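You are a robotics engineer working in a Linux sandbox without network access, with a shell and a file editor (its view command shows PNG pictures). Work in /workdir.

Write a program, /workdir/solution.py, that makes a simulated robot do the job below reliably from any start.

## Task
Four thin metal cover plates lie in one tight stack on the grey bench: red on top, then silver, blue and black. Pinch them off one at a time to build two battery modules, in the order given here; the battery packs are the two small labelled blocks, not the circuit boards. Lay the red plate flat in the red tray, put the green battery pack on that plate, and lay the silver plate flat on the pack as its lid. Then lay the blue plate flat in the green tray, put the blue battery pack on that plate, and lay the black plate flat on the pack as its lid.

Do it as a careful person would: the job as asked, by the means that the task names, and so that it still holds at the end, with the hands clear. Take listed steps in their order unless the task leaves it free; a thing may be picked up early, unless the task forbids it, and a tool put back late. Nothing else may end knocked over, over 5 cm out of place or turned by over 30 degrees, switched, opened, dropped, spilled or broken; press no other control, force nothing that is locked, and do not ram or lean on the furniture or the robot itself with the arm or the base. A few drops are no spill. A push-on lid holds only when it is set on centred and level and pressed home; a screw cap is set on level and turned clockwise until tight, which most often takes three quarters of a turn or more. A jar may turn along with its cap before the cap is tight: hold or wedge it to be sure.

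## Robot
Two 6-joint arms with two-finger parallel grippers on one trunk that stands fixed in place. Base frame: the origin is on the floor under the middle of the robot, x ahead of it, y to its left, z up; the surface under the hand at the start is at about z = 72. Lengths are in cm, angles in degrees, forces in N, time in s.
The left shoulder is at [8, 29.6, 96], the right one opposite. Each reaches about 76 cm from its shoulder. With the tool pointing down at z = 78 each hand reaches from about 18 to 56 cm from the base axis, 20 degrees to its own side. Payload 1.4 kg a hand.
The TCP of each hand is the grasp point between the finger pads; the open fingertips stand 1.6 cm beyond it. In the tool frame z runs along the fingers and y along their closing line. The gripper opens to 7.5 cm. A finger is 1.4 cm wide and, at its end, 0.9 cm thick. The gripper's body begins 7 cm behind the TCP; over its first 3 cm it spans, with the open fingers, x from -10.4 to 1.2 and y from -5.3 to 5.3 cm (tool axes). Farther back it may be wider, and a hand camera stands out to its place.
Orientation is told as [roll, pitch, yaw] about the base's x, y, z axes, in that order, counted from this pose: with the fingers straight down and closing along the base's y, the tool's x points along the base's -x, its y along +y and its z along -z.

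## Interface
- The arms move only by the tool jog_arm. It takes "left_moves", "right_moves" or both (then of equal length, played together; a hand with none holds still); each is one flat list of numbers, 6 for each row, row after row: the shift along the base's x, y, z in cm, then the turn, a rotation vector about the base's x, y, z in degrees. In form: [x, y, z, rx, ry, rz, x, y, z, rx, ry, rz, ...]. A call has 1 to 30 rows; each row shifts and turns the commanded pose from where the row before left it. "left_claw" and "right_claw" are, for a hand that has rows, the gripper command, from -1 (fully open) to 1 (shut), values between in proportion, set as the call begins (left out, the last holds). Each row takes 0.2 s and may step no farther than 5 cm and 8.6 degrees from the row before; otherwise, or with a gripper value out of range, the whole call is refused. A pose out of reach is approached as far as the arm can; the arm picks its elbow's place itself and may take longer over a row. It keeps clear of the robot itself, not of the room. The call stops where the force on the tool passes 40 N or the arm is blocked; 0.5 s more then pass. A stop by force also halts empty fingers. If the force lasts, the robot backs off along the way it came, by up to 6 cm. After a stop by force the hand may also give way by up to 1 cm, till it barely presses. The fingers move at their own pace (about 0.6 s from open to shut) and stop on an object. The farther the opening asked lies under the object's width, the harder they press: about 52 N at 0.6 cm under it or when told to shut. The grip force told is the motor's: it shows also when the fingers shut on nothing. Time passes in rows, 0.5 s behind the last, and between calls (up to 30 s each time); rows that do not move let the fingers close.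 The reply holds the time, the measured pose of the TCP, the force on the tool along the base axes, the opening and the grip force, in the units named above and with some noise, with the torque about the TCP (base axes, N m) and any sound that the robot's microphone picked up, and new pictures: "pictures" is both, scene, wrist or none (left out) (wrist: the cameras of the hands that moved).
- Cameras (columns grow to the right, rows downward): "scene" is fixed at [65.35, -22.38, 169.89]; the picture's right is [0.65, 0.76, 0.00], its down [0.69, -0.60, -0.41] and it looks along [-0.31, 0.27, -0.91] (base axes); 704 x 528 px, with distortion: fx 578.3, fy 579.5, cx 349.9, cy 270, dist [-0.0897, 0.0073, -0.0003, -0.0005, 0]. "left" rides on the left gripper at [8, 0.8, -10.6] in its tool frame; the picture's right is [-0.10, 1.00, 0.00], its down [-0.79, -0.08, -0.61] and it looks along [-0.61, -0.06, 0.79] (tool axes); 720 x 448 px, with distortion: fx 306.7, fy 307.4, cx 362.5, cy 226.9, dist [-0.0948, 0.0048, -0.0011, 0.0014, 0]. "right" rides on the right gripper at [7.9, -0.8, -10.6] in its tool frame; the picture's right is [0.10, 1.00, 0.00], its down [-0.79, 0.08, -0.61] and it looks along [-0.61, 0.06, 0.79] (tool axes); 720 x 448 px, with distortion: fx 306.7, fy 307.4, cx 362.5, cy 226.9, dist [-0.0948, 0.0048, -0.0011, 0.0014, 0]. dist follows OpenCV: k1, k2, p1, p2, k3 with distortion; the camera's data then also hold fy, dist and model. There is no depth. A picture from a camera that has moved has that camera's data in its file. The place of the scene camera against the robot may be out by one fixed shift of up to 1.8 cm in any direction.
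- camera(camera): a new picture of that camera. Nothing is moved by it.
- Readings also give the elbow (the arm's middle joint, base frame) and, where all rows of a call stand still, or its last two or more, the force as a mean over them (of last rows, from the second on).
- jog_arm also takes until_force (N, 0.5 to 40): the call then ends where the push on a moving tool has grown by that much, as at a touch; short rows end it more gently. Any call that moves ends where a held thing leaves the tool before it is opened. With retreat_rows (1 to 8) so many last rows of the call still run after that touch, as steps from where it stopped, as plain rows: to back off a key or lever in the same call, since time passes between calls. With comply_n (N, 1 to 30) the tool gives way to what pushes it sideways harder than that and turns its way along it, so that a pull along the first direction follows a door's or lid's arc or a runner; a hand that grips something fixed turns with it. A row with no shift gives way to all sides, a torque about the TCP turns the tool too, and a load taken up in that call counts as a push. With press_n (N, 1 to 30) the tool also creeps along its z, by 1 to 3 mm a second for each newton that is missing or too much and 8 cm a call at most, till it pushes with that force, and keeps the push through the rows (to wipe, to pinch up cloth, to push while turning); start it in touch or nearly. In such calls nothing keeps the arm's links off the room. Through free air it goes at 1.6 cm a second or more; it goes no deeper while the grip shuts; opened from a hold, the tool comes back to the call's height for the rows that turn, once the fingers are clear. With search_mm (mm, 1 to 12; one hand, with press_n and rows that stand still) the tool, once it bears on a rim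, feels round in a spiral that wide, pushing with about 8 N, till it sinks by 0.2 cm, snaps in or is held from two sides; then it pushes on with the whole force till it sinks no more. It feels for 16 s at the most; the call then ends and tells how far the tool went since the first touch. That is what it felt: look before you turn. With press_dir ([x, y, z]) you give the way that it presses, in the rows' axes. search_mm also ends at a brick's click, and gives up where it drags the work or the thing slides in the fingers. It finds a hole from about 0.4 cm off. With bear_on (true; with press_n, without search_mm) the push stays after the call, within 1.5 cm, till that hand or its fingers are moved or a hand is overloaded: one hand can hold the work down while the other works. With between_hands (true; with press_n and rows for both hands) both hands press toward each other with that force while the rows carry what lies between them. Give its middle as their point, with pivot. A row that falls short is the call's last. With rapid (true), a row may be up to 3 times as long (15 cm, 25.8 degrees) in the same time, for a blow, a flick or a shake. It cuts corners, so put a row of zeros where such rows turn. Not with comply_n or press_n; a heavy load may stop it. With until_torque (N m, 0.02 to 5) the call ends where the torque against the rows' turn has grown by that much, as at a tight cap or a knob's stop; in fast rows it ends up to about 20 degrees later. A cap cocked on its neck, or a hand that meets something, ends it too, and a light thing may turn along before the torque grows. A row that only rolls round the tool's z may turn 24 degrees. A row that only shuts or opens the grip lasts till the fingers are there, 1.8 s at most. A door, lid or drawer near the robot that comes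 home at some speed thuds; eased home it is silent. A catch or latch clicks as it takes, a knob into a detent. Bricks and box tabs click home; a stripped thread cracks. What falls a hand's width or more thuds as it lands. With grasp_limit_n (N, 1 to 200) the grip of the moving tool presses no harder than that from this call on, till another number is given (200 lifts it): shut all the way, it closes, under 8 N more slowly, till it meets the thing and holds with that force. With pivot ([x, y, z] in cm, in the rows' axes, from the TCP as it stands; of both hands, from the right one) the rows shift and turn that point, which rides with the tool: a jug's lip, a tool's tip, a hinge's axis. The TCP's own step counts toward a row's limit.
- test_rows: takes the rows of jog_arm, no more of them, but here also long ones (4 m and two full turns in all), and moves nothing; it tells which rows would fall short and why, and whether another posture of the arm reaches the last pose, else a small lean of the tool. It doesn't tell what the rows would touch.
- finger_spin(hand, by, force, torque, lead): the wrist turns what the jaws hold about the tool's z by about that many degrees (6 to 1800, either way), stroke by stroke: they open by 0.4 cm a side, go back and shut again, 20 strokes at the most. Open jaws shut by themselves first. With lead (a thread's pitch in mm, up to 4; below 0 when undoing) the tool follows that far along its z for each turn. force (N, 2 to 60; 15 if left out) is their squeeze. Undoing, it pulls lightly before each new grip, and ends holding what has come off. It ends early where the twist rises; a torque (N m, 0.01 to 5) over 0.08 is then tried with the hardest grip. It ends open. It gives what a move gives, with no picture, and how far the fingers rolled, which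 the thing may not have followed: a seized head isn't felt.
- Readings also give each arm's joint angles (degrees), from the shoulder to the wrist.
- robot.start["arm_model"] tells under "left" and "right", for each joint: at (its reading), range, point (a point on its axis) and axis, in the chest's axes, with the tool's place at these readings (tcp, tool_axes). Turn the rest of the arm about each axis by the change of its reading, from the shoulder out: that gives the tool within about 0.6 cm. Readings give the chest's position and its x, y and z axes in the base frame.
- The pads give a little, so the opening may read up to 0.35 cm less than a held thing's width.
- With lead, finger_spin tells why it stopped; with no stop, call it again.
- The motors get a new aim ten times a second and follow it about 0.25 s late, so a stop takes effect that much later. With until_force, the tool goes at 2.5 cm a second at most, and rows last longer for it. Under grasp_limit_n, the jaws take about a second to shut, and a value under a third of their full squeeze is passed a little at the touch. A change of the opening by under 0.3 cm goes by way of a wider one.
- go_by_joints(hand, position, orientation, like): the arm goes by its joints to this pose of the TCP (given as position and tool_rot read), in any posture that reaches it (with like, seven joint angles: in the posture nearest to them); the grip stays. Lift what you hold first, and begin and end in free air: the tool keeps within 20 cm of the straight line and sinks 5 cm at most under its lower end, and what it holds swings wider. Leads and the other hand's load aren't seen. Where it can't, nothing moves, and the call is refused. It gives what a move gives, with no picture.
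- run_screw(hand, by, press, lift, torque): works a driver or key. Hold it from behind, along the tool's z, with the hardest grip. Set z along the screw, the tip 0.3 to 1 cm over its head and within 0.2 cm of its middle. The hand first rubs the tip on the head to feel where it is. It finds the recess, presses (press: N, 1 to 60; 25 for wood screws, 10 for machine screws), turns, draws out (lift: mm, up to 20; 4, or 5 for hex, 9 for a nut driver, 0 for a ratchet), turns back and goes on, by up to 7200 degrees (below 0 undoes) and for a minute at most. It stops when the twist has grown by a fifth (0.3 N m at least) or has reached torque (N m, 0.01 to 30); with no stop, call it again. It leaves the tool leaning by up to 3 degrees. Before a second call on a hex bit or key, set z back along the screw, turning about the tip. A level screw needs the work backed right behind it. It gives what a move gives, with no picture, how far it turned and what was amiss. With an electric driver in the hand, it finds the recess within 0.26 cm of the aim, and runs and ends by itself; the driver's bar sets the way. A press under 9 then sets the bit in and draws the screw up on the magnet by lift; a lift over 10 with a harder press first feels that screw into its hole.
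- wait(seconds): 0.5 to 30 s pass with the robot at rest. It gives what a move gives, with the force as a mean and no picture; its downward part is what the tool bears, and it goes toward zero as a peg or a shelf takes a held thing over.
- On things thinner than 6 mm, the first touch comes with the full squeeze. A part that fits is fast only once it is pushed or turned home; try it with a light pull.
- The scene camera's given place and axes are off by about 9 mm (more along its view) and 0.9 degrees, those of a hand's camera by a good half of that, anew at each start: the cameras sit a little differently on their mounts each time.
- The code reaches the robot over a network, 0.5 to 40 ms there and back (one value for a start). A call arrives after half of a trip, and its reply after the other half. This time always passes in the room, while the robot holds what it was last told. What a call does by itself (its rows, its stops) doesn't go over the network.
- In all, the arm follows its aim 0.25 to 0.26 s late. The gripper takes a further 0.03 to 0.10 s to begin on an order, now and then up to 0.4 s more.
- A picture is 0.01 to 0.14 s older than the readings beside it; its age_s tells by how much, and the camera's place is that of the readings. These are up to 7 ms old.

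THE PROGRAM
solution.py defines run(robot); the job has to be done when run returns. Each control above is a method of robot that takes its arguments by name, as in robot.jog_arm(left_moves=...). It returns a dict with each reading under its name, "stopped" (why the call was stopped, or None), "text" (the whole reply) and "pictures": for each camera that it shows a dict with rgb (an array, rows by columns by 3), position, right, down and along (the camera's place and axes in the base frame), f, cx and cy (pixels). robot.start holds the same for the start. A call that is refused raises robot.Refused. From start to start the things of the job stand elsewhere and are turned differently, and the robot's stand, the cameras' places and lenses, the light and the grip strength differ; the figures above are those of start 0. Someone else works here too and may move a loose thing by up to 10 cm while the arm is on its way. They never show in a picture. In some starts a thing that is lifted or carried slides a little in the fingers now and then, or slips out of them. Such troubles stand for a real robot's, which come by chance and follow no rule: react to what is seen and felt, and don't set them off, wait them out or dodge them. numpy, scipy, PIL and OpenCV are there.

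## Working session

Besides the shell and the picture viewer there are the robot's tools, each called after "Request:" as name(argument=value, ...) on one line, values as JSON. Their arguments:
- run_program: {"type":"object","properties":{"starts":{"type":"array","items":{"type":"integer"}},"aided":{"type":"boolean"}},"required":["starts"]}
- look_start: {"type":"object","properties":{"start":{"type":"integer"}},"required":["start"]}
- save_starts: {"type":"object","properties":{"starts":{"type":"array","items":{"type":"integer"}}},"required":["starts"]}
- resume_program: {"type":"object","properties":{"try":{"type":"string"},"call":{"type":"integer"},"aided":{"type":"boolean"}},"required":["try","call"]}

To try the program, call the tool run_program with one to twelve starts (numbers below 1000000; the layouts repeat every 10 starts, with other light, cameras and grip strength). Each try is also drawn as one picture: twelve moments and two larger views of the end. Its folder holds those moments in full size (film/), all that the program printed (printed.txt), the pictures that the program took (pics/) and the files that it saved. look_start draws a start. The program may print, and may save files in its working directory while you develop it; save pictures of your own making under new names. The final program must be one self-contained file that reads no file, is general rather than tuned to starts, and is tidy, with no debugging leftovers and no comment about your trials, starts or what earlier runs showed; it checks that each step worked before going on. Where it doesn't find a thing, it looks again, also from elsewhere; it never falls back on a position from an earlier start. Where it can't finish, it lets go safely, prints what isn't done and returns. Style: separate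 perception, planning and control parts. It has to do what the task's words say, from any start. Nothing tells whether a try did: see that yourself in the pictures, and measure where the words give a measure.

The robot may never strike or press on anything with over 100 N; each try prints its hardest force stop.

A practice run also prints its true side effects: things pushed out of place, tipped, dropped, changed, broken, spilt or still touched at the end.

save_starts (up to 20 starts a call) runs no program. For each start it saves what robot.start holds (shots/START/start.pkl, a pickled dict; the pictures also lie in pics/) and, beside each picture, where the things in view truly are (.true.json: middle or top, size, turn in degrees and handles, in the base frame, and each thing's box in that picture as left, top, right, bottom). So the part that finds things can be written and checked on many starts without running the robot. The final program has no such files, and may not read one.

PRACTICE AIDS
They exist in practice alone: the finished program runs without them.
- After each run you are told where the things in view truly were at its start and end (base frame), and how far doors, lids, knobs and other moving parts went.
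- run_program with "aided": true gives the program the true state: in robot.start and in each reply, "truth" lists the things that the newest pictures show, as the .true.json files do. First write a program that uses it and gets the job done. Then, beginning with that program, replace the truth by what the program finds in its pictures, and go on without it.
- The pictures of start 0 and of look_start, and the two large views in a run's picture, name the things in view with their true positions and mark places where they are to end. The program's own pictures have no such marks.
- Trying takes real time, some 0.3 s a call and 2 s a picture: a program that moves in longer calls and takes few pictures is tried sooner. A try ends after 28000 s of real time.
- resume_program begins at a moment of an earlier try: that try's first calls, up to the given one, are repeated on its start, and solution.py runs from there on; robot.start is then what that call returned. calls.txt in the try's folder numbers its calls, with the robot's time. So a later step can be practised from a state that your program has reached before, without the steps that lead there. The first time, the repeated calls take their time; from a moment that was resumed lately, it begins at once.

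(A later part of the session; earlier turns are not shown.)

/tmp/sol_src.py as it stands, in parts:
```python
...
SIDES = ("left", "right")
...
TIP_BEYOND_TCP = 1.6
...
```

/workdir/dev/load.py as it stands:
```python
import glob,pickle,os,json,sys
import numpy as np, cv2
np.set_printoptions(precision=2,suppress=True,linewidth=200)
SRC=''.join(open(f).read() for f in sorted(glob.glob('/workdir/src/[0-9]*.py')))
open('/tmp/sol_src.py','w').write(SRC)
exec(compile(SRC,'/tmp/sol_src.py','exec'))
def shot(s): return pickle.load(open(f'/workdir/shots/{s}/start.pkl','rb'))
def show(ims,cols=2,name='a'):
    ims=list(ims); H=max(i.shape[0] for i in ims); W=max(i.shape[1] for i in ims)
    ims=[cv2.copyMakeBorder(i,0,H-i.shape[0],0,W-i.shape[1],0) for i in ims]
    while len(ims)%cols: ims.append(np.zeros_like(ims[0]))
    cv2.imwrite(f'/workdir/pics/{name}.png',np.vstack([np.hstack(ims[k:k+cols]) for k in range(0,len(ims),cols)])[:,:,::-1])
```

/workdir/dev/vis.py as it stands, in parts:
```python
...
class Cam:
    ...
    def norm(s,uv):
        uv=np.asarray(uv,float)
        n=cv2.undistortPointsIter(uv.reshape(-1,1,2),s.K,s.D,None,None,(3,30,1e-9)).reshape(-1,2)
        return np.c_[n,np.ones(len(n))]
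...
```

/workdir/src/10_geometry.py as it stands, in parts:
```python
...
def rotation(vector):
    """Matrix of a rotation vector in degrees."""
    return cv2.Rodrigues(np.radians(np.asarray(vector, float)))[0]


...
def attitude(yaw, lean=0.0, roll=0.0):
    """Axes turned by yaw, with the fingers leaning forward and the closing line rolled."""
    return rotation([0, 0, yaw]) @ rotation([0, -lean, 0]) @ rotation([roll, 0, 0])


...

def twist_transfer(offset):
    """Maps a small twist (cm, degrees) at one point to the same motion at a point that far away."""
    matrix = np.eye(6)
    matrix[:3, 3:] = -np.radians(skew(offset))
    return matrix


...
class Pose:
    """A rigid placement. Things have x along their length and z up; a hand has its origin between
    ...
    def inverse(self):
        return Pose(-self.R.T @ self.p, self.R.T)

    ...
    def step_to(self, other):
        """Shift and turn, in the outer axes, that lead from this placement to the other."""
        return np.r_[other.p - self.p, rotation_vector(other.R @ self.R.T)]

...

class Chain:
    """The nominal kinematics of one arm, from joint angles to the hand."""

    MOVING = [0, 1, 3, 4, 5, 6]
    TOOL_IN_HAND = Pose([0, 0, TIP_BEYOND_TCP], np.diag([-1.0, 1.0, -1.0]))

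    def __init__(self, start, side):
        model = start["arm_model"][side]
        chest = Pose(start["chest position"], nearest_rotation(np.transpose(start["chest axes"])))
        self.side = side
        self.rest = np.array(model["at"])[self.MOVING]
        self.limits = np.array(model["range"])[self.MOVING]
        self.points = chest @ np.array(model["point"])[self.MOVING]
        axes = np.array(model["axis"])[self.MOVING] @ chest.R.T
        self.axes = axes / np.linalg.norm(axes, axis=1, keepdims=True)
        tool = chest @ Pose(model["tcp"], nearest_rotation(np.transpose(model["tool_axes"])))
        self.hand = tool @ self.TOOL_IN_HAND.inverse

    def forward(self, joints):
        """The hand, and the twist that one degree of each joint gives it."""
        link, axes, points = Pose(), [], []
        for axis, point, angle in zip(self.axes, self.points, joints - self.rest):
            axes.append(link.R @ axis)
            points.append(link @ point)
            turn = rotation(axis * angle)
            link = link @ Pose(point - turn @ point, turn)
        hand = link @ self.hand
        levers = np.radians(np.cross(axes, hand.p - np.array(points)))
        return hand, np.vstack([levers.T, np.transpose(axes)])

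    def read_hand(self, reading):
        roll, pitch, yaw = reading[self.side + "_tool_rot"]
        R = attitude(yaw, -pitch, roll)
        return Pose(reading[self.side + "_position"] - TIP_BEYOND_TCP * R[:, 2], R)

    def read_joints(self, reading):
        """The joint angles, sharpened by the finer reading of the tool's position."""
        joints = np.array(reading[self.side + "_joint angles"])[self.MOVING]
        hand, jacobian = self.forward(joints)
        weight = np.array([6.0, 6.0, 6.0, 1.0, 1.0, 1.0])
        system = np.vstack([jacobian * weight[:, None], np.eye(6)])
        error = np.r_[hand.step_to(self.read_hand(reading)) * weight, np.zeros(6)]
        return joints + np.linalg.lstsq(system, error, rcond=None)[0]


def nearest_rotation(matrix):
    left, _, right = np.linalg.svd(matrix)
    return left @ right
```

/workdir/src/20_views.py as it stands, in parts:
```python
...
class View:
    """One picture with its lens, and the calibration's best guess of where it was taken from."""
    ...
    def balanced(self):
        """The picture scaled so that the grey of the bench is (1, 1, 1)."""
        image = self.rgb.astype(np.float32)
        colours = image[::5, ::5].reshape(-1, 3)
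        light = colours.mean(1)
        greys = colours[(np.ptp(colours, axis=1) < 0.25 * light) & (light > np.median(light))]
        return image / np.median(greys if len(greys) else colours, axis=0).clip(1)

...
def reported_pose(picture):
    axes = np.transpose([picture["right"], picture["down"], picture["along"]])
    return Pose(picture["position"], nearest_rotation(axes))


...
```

View /workdir/start0/pics/000_scene.png

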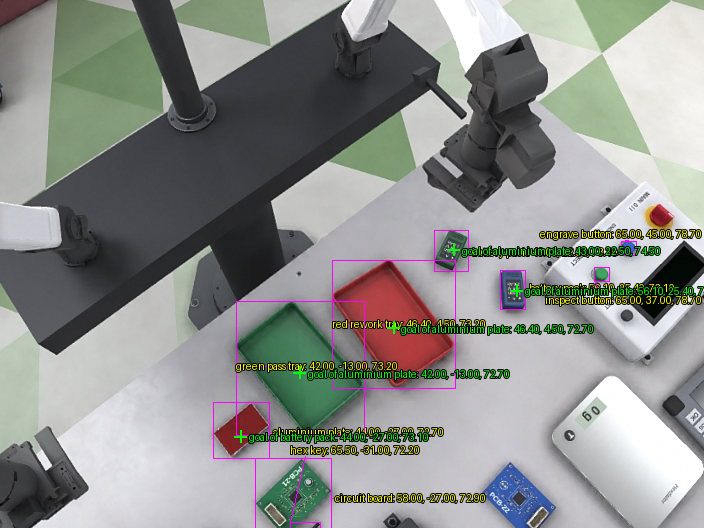

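```bash
cd /workdir/dev; cat > b1.py <<'E'
from load import *
L=pickle.load(open('/workdir/runs/003_start0/log.pkl','rb'))
ims=[]
for i,(tag,k,o) in enumerate(L):
    if o.get('pictures'):
        print(i,tag,list(o['pictures']),o['right_position'],o['right_tool_rot'],o['right_opening'])
idx=[i for i,(tag,k,o) in enumerate(L) if 'right' in (o.get('pictures') or {})]
show([L[i][2]['pictures']['right']['rgb'] for i in (1,3,4,idx[5],idx[6],idx[7])])
E
python b1.py; cat kin.py; cat a6.py | head -80
```

```text
0 start ['scene', 'right', 'left'] [34.0, -51.3, 90.37] [-0.8, -0.1, -0.2] 7.48
1 fing ['right'] [40.17, -40.1, 80.41] [-0.6, 0.2, 89.6] 7.48
2 fing ['right'] [40.17, -40.13, 80.36] [-0.7, 0.1, 89.8] 5.01
3 fing ['right'] [40.14, -40.08, 80.24] [-0.4, 0.1, 89.8] 2.52
4 fing ['right'] [40.15, -40.12, 80.24] [-0.5, 0.0, 90.0] 0.01
16 view ['right'] [43.85, -26.91, 75.16] [1.1, -0.6, 88.1] 0.01
24 touch ['right'] [43.85, -26.92, 74.15] [1.1, -0.6, 88.1] 0.01
31 close ['right'] [43.87, -26.9, 74.12] [1.1, -0.7, 88.1] 4.67
32 lift ['right'] [43.13, -27.05, 75.51] [2.6, -0.4, 88.1] 4.67
43 close ['right'] [43.84, -26.97, 74.05] [1.4, -0.6, 88.3] 4.94
44 lift ['right'] [43.15, -27.03, 75.31] [3.1, -0.2, 88.3] 4.94
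51 close ['right'] [43.85, -26.95, 73.99] [1.1, -0.6, 88.4] 4.92
52 lift ['right'] [43.13, -27.08, 75.37] [2.6, -0.2, 88.3] 4.92
57 close ['right'] [43.82, -26.96, 73.95] [1.2, -0.5, 88.3] 4.91
58 lift ['right'] [43.16, -27.08, 75.45] [2.5, -0.2, 88.3] 4.91
67 close ['right'] [43.79, -26.96, 73.92] [1.4, -0.7, 88.2] 4.94
68 lift ['right'] [43.16, -27.06, 75.37] [3.0, -0.3, 88.2] 4.94
81 close ['right'] [43.81, -26.99, 73.94] [1.3, -0.6, 88.1] 4.88
82 lift ['right'] [43.22, -27.05, 75.27] [2.5, -0.3, 88.2] 4.88
95 close ['right'] [43.73, -26.94, 73.81] [1.6, -0.4, 88.3] 4.9
96 lift ['right'] [43.16, -27.08, 75.26] [2.7, -0.2, 88.3] 4.9
105 close ['right'] [43.89, -26.99, 73.77] [1.2, -0.6, 88.2] 4.95
106 lift ['right'] [43.09, -27.07, 75.16] [2.8, -0.2, 88.2] 4.95
109  ['scene', 'right'] [43.16, -27.02, 78.97] [2.6, -0.3, 88.3] 6.23
import numpy as np
from scipy.spatial.transform import Rotation as Rot
class Kin:
    def __init__(s,start,h):
        m=start['arm_model'][h]; k=[0,1,3,4,5,6]
        s.at=np.array(m['at'])[k]; s.pt=np.array(m['point'])[k]+[0,0,96]; s.ax=np.array(m['axis'])[k]; s.ax/=np.linalg.norm(s.ax,axis=1)[:,None]
        s.rng=np.array(m['range'])[k]; s.tcp=np.array(m['tcp'])+[0,0,96]
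        u,_,v=np.linalg.svd(np.array(m['tool_axes']).T); s.R=u@v
    def fk(s,q,jac=False):
        R=np.eye(3); t=np.zeros(3); A=[];P=[]
        Rs=Rot.from_rotvec(s.ax*np.radians(q-s.at)[:,None]).as_matrix()
        for i in range(6):
            A.append(R@s.ax[i]); P.append(R@s.pt[i]+t)
            t=t+R@(s.pt[i]-Rs[i]@s.pt[i]); R=R@Rs[i]
        p=R@s.tcp+t
        if not jac: return p,R@s.R
        A=np.array(A);P=np.array(P)
        return p,R@s.R,np.vstack([np.cross(A,p-P).T*np.pi/180,A.T]),A,P
    def ik(s,p,R,q):
        q=np.array(q,float)
        for i in range(40):
            a,B,J,_,_=s.fk(q,True); e=np.r_[p-a,Rot.from_matrix(R@B.T).as_rotvec(degrees=True)]
            if abs(e).max()<1e-4: break
            d=np.linalg.solve(J.T@J+1e-5*np.eye(6),J.T@e); q+=d*min(1,15/abs(d).max())
        return q
def joints(o,h): return np.array(o[h+'_joint angles'])[[0,1,3,4,5,6]]
from sil import *
import json
np.set_printoptions(precision=2,suppress=True,linewidth=200)
rows=[[],[],[]]
def crop(rgb,b,half):
    c=((b[0]+b[2])/2,(b[1]+b[3])/2); return cv2.resize(cv2.getRectSubPix(rgb,(2*half,2*half),c),(200,200),interpolation=cv2.INTER_CUBIC)
for s in range(20):
    st=pickle.load(open(f'../shots/{s}/start.pkl','rb'))
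    for k,cam in ((0,'left'),(2,'scene')):
        for t in json.load(open(f'../shots/{s}/pics/000_{cam}.true.json'))['things']:
            if t['name']=='battery pack' and 'box' in t and (cam=='scene' or t['box'][3]<230 and t['box'][1]>5): rows[k].append(crop(st['pictures'][cam]['rgb'],t['box'],55 if k==0 else 35))
a=rows[0][:14]; b=rows[2][:28:2]
cv2.imwrite('../pics/a.png',np.vstack([np.hstack(a[:7]),np.hstack(a[7:14]),np.hstack(b[:7]),np.hstack(b[7:14])])[:,:,::-1])
```

View /workdir/pics/a.png

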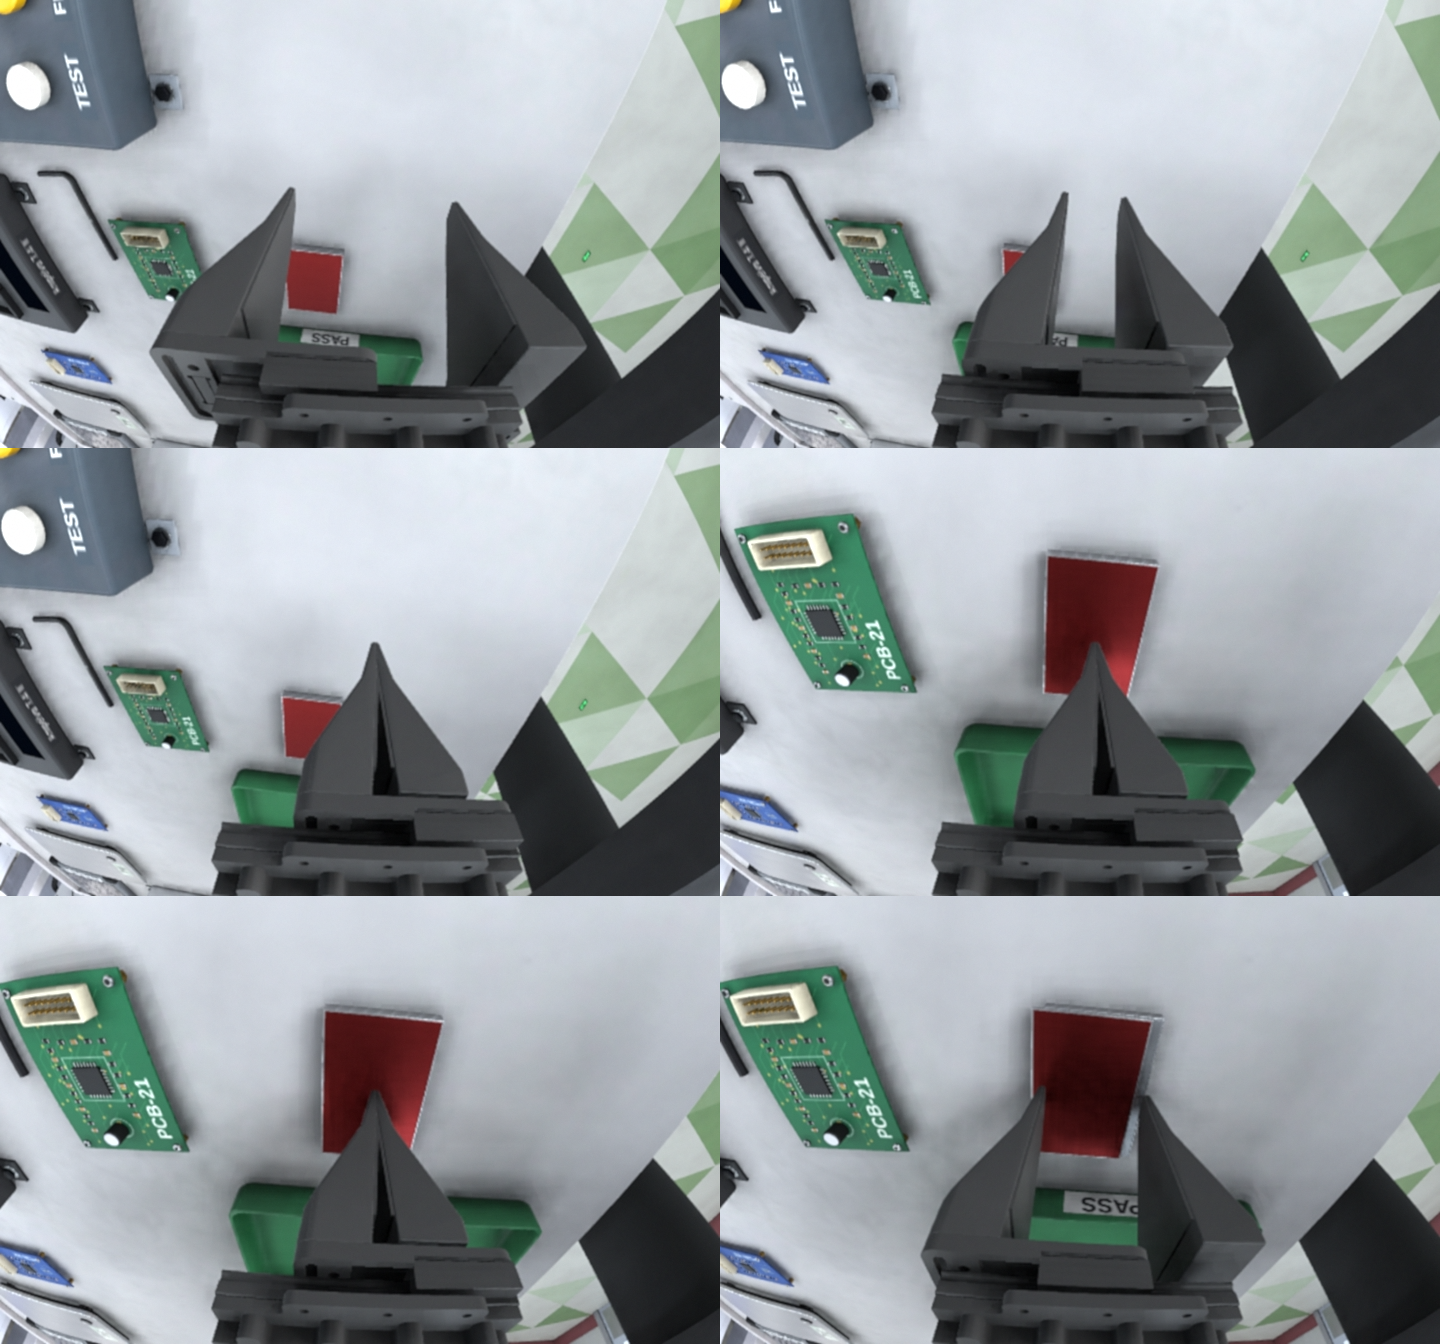

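```bash
cd /workdir/dev; cat > b1.py <<'E'
from load import *
L=pickle.load(open('/workdir/runs/003_start0/log.pkl','rb'))
show([cv2.resize(L[i][2]['pictures']['right']['rgb'][90:290,270:470],None,fx=2.4,fy=2.4,interpolation=cv2.INTER_CUBIC) for i in (24,31,44,52,106,109)],3)
E
python b1.py
```

```text
(no output)
```

View /workdir/pics/a.png

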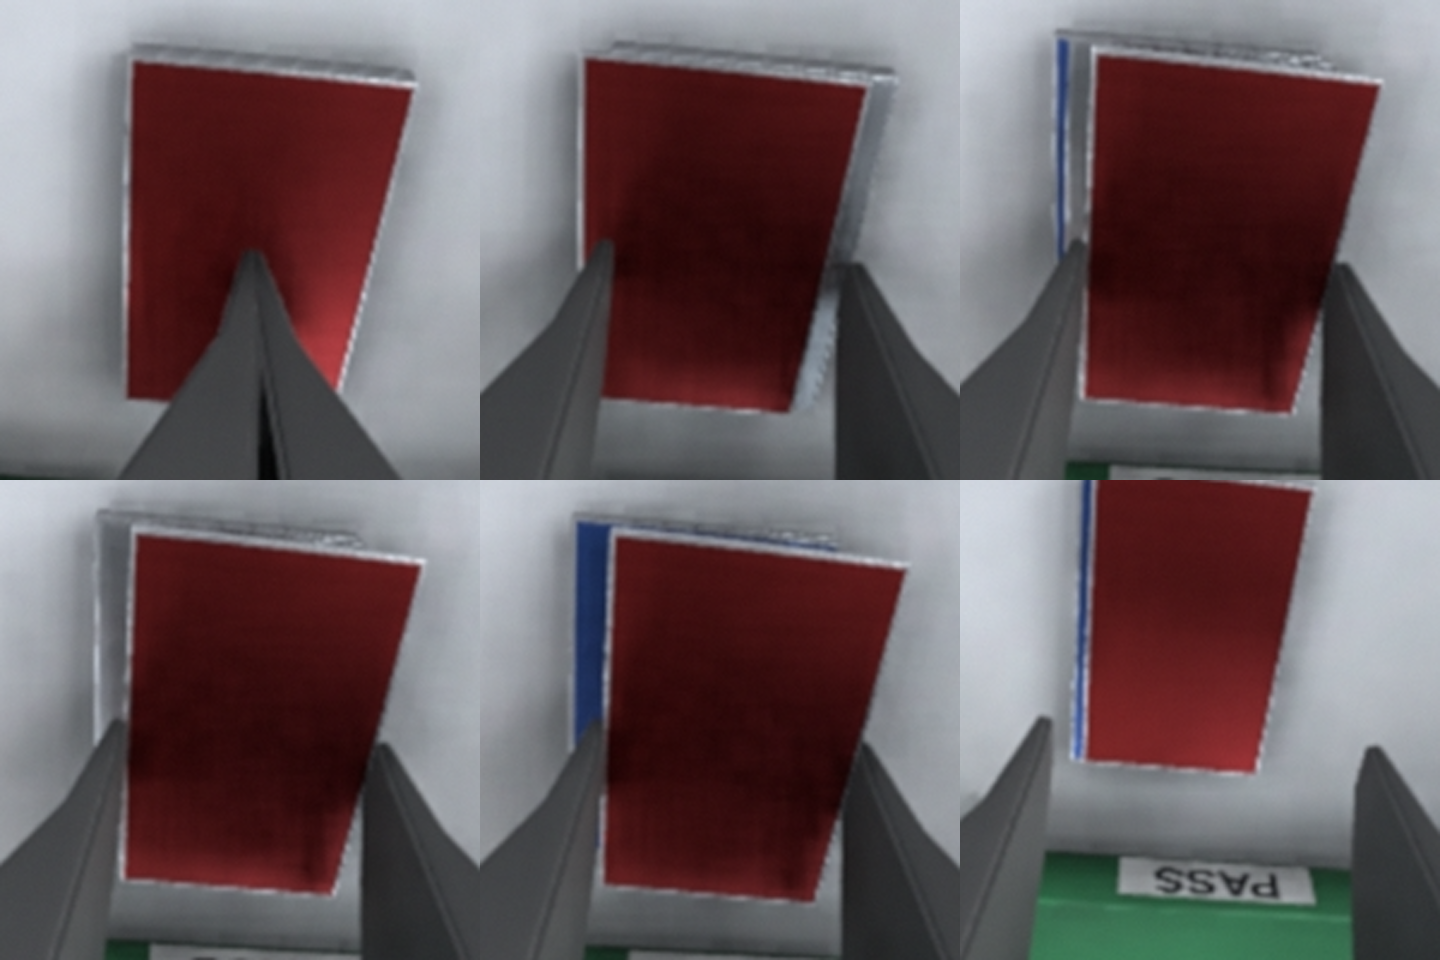

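```bash
cd /workdir/dev; cat > b1.py <<'E'
from load import *
np.set_printoptions(precision=3)
for s in (0,3):
  st=shot(s)
  for h in SIDES:
    c=Chain(st,h)
    # put in canonical posture: J1=0, J6=90, J7=0
    print(h,c.rest,c.limits.tolist())
    q=np.array([0,0,90,90,90,0.])
    link,axes,points=Pose(),[],[]
    for axis,point,angle in zip(c.axes,c.points,q-c.rest):
        axes.append(link.R@axis); points.append(link@point); t=rotation(axis*angle); link=link@Pose(point-t@point,t)
    print(np.c_[points,axes]); hd=link@c.hand; print(hd.twist)
    print((c.read_hand(st).inverse@reported_pose(st['pictures'][h])).twist)
E
python b1.py
```

```text
left [12.29 20.41 87.86 71.07 90.31 12.28] [[-148.0, 173.0], [-88.0, 118.0], [2.0, 175.0], [-88.0, 88.0], [2.0, 178.0], [-118.0, 118.0]]
[[  6.016  29.999  91.91    0.      0.     -1.   ]
 [  8.013  29.993  96.      0.      1.      0.   ]
 [  8.018  29.993 122.399   0.      1.      0.   ]
 [ 32.517  29.991 128.402   0.      1.     -0.   ]
 [ 36.462  29.998 120.996   1.     -0.     -0.   ]
 [ 32.518  30.    117.471   0.     -0.      1.   ]]
[ 28.114  29.992 102.765   0.002   0.007  -0.006]
[ -7.961   0.787  12.185 109.979  99.671  34.001]
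right [-33.06  26.71  88.85  63.92  90.66 -32.88] [[-148.0, 173.0], [-88.0, 118.0], [2.0, 175.0], [-88.0, 88.0], [2.0, 178.0], [-118.0, 118.0]]
[[  6.004 -30.001  91.91    0.      0.      1.   ]
 [  8.007 -29.999  96.      0.      1.      0.   ]
 [  8.003 -29.999 122.395   0.      1.      0.   ]
 [ 32.504 -30.001 128.404   0.      1.      0.   ]
 [ 36.454 -30.012 120.998  -1.      0.     -0.   ]
 [ 32.505 -30.003 117.474   0.      0.     -1.   ]]
[ 28.107 -30.004 102.768   0.003  -0.005  -0.009]
[ -7.879  -0.777  12.304 100.905 111.228  37.947]
left [ 11.76   7.63 103.7   67.96  90.24  11.84] [[-148.0, 173.0], [-88.0, 118.0], [2.0, 175.0], [-88.0, 88.0], [2.0, 178.0], [-118.0, 118.0]]
[[  5.996  29.989  91.93    0.      0.     -1.   ]
 [  7.998  29.986  96.02    0.      1.      0.   ]
 [  7.995  29.99  122.423   0.      1.     -0.   ]
 [ 32.499  29.982 128.417   0.      1.     -0.   ]
 [ 36.452  29.985 121.017   1.     -0.      0.   ]
 [ 32.503  29.986 117.496  -0.     -0.      1.   ]]
[ 28.103  29.982 102.792   0.002  -0.     -0.013]
[ -7.98    0.833  12.147 109.92   99.754  34.162]
right [44.64 18.3  79.24 82.56 90.43 44.43] [[-148.0, 173.0], [-88.0, 118.0], [2.0, 175.0], [-88.0, 88.0], [2.0, 178.0], [-118.0, 118.0]]
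[[  5.984 -30.011  91.93    0.      0.      1.   ]
 [  7.985 -30.006  96.02    0.      1.      0.   ]
 [  7.985 -30.01  122.415   0.      1.     -0.   ]
 [ 32.483 -30.013 128.421   0.      1.      0.   ]
 [ 36.435 -30.024 121.018  -1.      0.     -0.   ]
 [ 32.488 -30.015 117.491   0.     -0.     -1.   ]]
[ 28.095 -30.022 102.789  -0.004  -0.002  -0.016]
[ -8.236  -0.904  12.073 100.857 111.317  38.159]
```

```bash
cd /workdir/src; python - <<'E'
s=open('10_geometry.py').read()
i=s.index('class Chain:')
s=s[:i]+'''class Chain:
    """The nominal kinematics of one arm: it swings, bends in three joints, rolls and spins."""

    MOVING = [0, 1, 3, 4, 5, 6]
    SQUARE = np.array([0.0, 0.0, 90.0, 90.0, 90.0, 0.0])
    TOOL_IN_HAND = Pose([0, 0, TIP_BEYOND_TCP], np.diag([-1.0, 1.0, -1.0]))

    def __init__(self, start, side):
        model = start["arm_model"][side]
        chest = Pose(start["chest position"], nearest_rotation(np.transpose(start["chest axes"])))
        tool = chest @ Pose(model["tcp"], nearest_rotation(np.transpose(model["tool_axes"])))
        axes = np.array(model["axis"])[self.MOVING] @ chest.R.T
        self.side = side
        self.limits = np.array(model["range"])[self.MOVING]
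        self.hand, self.axes, self.points = self.bend(
            tool @ self.TOOL_IN_HAND.inverse, axes / np.linalg.norm(axes, axis=1, keepdims=True),
            chest @ np.array(model["point"])[self.MOVING], self.SQUARE - np.array(model["at"])[self.MOVING])
        self.wrist = np.r_[self.points[5, :2], self.points[4, 2]]

    @staticmethod
    def bend(hand, axes, points, angles):
        """The hand, the joints' axes and points on them, after the joints have turned by these angles."""
        link, new_axes, new_points = Pose(), [], []
        for axis, point, angle in zip(axes, points, angles):
            new_axes.append(link.R @ axis)
            new_points.append(link @ point)
            turn = rotation(axis * angle)
            link = link @ Pose(point - turn @ point, turn)
        return link @ hand, np.array(new_axes), np.array(new_points)

    def forward(self, joints):
        """The hand, and the twist that one degree of each joint gives it."""
        hand, axes, points = self.bend(self.hand, self.axes, self.points, joints - self.SQUARE)
        return hand, np.vstack([np.radians(np.cross(axes, hand.p - points)).T, axes.T])

    def inverse(self, hand):
        """The joint angles, elbow up, that put the hand there; None if the arm is too short."""
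        wrist = hand @ (self.hand.inverse @ self.wrist) - self.points[0]
        swing = np.degrees(np.arctan2(wrist[1], wrist[0]))
        pitch, roll, spin = Rotation.from_matrix(attitude(-swing) @ hand.R).as_euler("YXZ", degrees=True)
        links = np.diff(np.vstack([self.points[:4], self.wrist]), axis=0)
        mount, upper, fore, last = links[:, 0] + 1j * links[:, 2]
        goal = np.hypot(*wrist[:2]) + 1j * wrist[2] - mount - last * np.exp(-1j * np.radians(pitch))
        cosine = (abs(goal) ** 2 - abs(upper) ** 2 - abs(fore) ** 2) / (2 * abs(upper * fore))
        if abs(cosine) > 1:
            return None
        elbow = np.angle(fore / upper) + np.arccos(cosine)
        shoulder, elbow = np.degrees([np.angle((upper + fore * np.exp(-1j * elbow)) / goal), elbow])
        angles = np.array([swing, shoulder, elbow, pitch - shoulder - elbow, roll, spin])
        return self.SQUARE + angles * np.sign(self.axes.sum(1))

    def read_hand(self, reading):
        roll, pitch, yaw = reading[self.side + "_tool_rot"]
        R = attitude(yaw, -pitch, roll)
        return Pose(reading[self.side + "_position"] - TIP_BEYOND_TCP * R[:, 2], R)

    def read_joints(self, reading):
        """The joint angles, sharpened by the finer reading of the tool's position."""
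        joints = np.array(reading[self.side + "_joint angles"])[self.MOVING]
        hand, jacobian = self.forward(joints)
        weight = np.array([6.0, 6.0, 6.0, 1.0, 1.0, 1.0])
        system = np.vstack([jacobian * weight[:, None], np.eye(6)])
        error = np.r_[hand.step_to(self.read_hand(reading)) * weight, np.zeros(6)]
        return joints + np.linalg.lstsq(system, error, rcond=None)[0]
'''
s=s.replace('''def twist_transfer(''','''def nearest_rotation(matrix):
    left, _, right = np.linalg.svd(matrix)
    return left @ right


def twist_transfer(''')
open('10_geometry.py','w').write(s)
E
cd ../dev; cat > b1.py <<'E'
from load import *
import time
rng=np.random.default_rng(0)
for s in (0,3,5):
  st=shot(s)
  for h in SIDES:
    c=Chain(st,h); e=[];t=time.time()
    for i in range(200):
        q=c.SQUARE+rng.uniform(-1,1,6)*[60,50,55,40,30,110]; H=c.forward(q)[0]; q2=c.inverse(H)
        e.append(np.abs(H.step_to(c.forward(q2)[0])))
    print(np.round(np.max(e,0),3).tolist(),time.time()-t, c.read_joints(st)-c.inverse(c.read_hand(st)))
E
python b1.py; ls ../runs/004_start0 ../runs/004_start0/pics | head -30; head -5 ../runs/004_start0/calls.txt | cut -c1-200; tail -22 ../runs/004_start0/printed.txt | cut -c1-250
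```

```text
[0.005, 0.007, 0.002, 0.008, 0.008, 0.011] 0.2354259490966797 [-0.01  0.05 -0.06  0.05 -0.02 -0.  ]
[0.007, 0.008, 0.005, 0.007, 0.007, 0.015] 0.30035400390625 [ 0.01  0.02 -0.03  0.03  0.03 -0.  ]
[0.006, 0.007, 0.001, 0.003, 0.003, 0.014] 0.25139832496643066 [-0.   -0.01 -0.    0.01 -0.   -0.01]
[0.01, 0.013, 0.004, 0.005, 0.005, 0.021] 0.28670167922973633 [ 0.    0.01 -0.01  0.01 -0.02 -0.02]
[0.007, 0.009, 0.004, 0.013, 0.014, 0.014] 0.32689523696899414 [ 0.    0.02 -0.02  0.03  0.02  0.02]
[0.011, 0.011, 0.002, 0.005, 0.005, 0.013] 0.3313419818878174 [-0.04  0.02 -0.03  0.04 -0.08 -0.07]
../runs/004_start0:
calls.txt
film
film.png
log.pkl
pics
printed.txt
solution.py

../runs/004_start0/pics:
000_left.json
000_left.png
000_right.json
000_right.png
000_scene.json
000_scene.png
002_right.json
002_right.png
002_scene.json
002_scene.png
003_right.json
003_right.png
005_right.json
005_right.png
007_right.json
007_right.png
008_right.json
008_right.png
009_right.json
009_right.png
1 1.8 s jog_arm
2 3.3 s jog_arm
3 5.1 s jog_arm
4 6.4 s jog_arm
5 8.4 s jog_arm
2 fing t 3.3 cmd [ 36. -36.  88.] [0. 0. 0.] pos [35.84, -36.02, 87.71] [-0.1, 0.5, 0.1] F [3.7, -1.3, -1.2] op 7.48 0.0 
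3 fing t 5.1 cmd [ 36. -36.  88.] [0. 0. 0.] pos [35.83, -36.05, 87.72] [0.0, 0.5, 0.1] F [2.7, 0.0, -0.4] op 0.0 38.4 
25 fing t 59.8 cmd [36. 36. 88.] [0. 0. 0.] pos [36.34, 36.14, 88.33] [0.2, -0.8, -0.1] F [-1.6, 0.3, 0.7] op 7.53 0.1 
26 fing t 61.8 cmd [36. 36. 88.] [0. 0. 0.] pos [36.25, 36.11, 88.14] [0.2, -0.5, -0.1] F [0.0, 0.9, 0.8] op 0.0 38.1 
```

```bash
cd /workdir/dev; cat > b2.py <<'E'
from load import *
from collections import defaultdict
D=defaultdict(list)
for s in range(20):
    st=shot(s)
    for cam in ('scene','left','right'):
        v=View(cam,st['pictures'][cam]); T=json.load(open(f'../shots/{s}/pics/000_{cam}.true.json'))['things']; k=0
        for t in T:
            if 'box' not in t: continue
            b=np.array(t['box']).astype(int); c=v.balanced[max(b[1],0):b[3],max(b[0],0):b[2]].reshape(-1,3)
            if len(c)<200: continue
            for col,i in (('red',0),('green',1),('blue',2)):
                m=(c.argmax(1)==i)&(np.ptp(c,axis=1)>.25*c.max(1))&(np.ptp(c,axis=1)>.05)
                if m.mean()>.12: D[t['name'],col,cam=='scene'].append(np.median(c[m],0))
for k in sorted(D):
    a=np.array(D[k]); r=a/a.max(1,keepdims=True)
    if len(a)>3: print(k,len(a),'max',np.percentile(a.max(1),[0,50,100]),'ratio lo',r.min(0),'med',np.median(r,0),'hi',r.max(0))
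E
python b2.py
```

```text
('aluminium plate', 'green', False) 16 max [0.45 0.49 0.58] ratio lo [0.38 1.   0.59] med [0.42 1.   0.62] hi [0.44 1.   0.64]
('aluminium plate', 'red', False) 138 max [0.4  0.59 1.27] ratio lo [1.   0.25 0.24] med [1.   0.32 0.32] hi [1.   0.44 0.44]
('aluminium plate', 'red', True) 25 max [0.41 0.6  1.43] ratio lo [1.   0.22 0.21] med [1.   0.27 0.27] hi [1.   0.35 0.36]
('battery pack', 'blue', False) 35 max [0.42 0.54 0.65] ratio lo [0.44 0.63 1.  ] med [0.52 0.7  1.  ] hi [0.59 0.75 1.  ]
('battery pack', 'blue', True) 20 max [0.51 0.56 0.61] ratio lo [0.53 0.69 1.  ] med [0.58 0.72 1.  ] hi [0.61 0.74 1.  ]
('battery pack', 'green', False) 31 max [0.3  0.44 0.5 ] ratio lo [0.56 1.   0.68] med [0.66 1.   0.77] hi [0.71 1.   0.8 ]
('battery pack', 'green', True) 19 max [0.35 0.45 0.53] ratio lo [0.63 1.   0.73] med [0.68 1.   0.8 ] hi [0.72 1.   0.83]
('circuit board', 'green', False) 32 max [0.43 0.57 0.65] ratio lo [0.44 1.   0.68] med [0.52 1.   0.72] hi [0.64 1.   0.78]
('circuit board', 'green', True) 18 max [0.51 0.55 0.59] ratio lo [0.4  1.   0.69] med [0.49 1.   0.72] hi [0.54 1.   0.75]
('engrave button', 'blue', True) 4 max [0.92 1.02 1.1 ] ratio lo [0.34 0.53 1.  ] med [0.36 0.54 1.  ] hi [0.44 0.59 1.  ]
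('flash button', 'red', False) 12 max [0.96 1.06 1.38] ratio lo [1.   0.79 0.15] med [1.   0.81 0.24] hi [1.   0.83 0.38]
('green pass tray', 'green', False) 40 max [0.43 0.55 0.62] ratio lo [0.41 1.   0.61] med [0.5  1.   0.66] hi [0.61 1.   0.76]
('green pass tray', 'green', True) 20 max [0.47 0.56 0.6 ] ratio lo [0.46 1.   0.65] med [0.51 1.   0.68] hi [0.59 1.   0.73]
('green pass tray', 'red', False) 10 max [0.61 0.68 0.77] ratio lo [1.  0.3 0.3] med [1.   0.34 0.33] hi [1.   0.36 0.35]
('inspect button', 'green', True) 4 max [0.79 0.8  0.82] ratio lo [0.39 1.   0.58] med [0.4  1.   0.59] hi [0.42 1.   0.61]
('red rework tray', 'green', False) 9 max [0.4  0.53 0.57] ratio lo [0.39 1.   0.6 ] med [0.48 1.   0.65] hi [0.56 1.   0.69]
('red rework tray', 'red', False) 39 max [0.51 0.81 0.9 ] ratio lo [1.   0.32 0.33] med [1.   0.37 0.37] hi [1.   0.46 0.45]
('red rework tray', 'red', True) 20 max [0.69 0.81 0.86] ratio lo [1.   0.33 0.32] med [1.   0.37 0.38] hi [1.   0.41 0.42]
```

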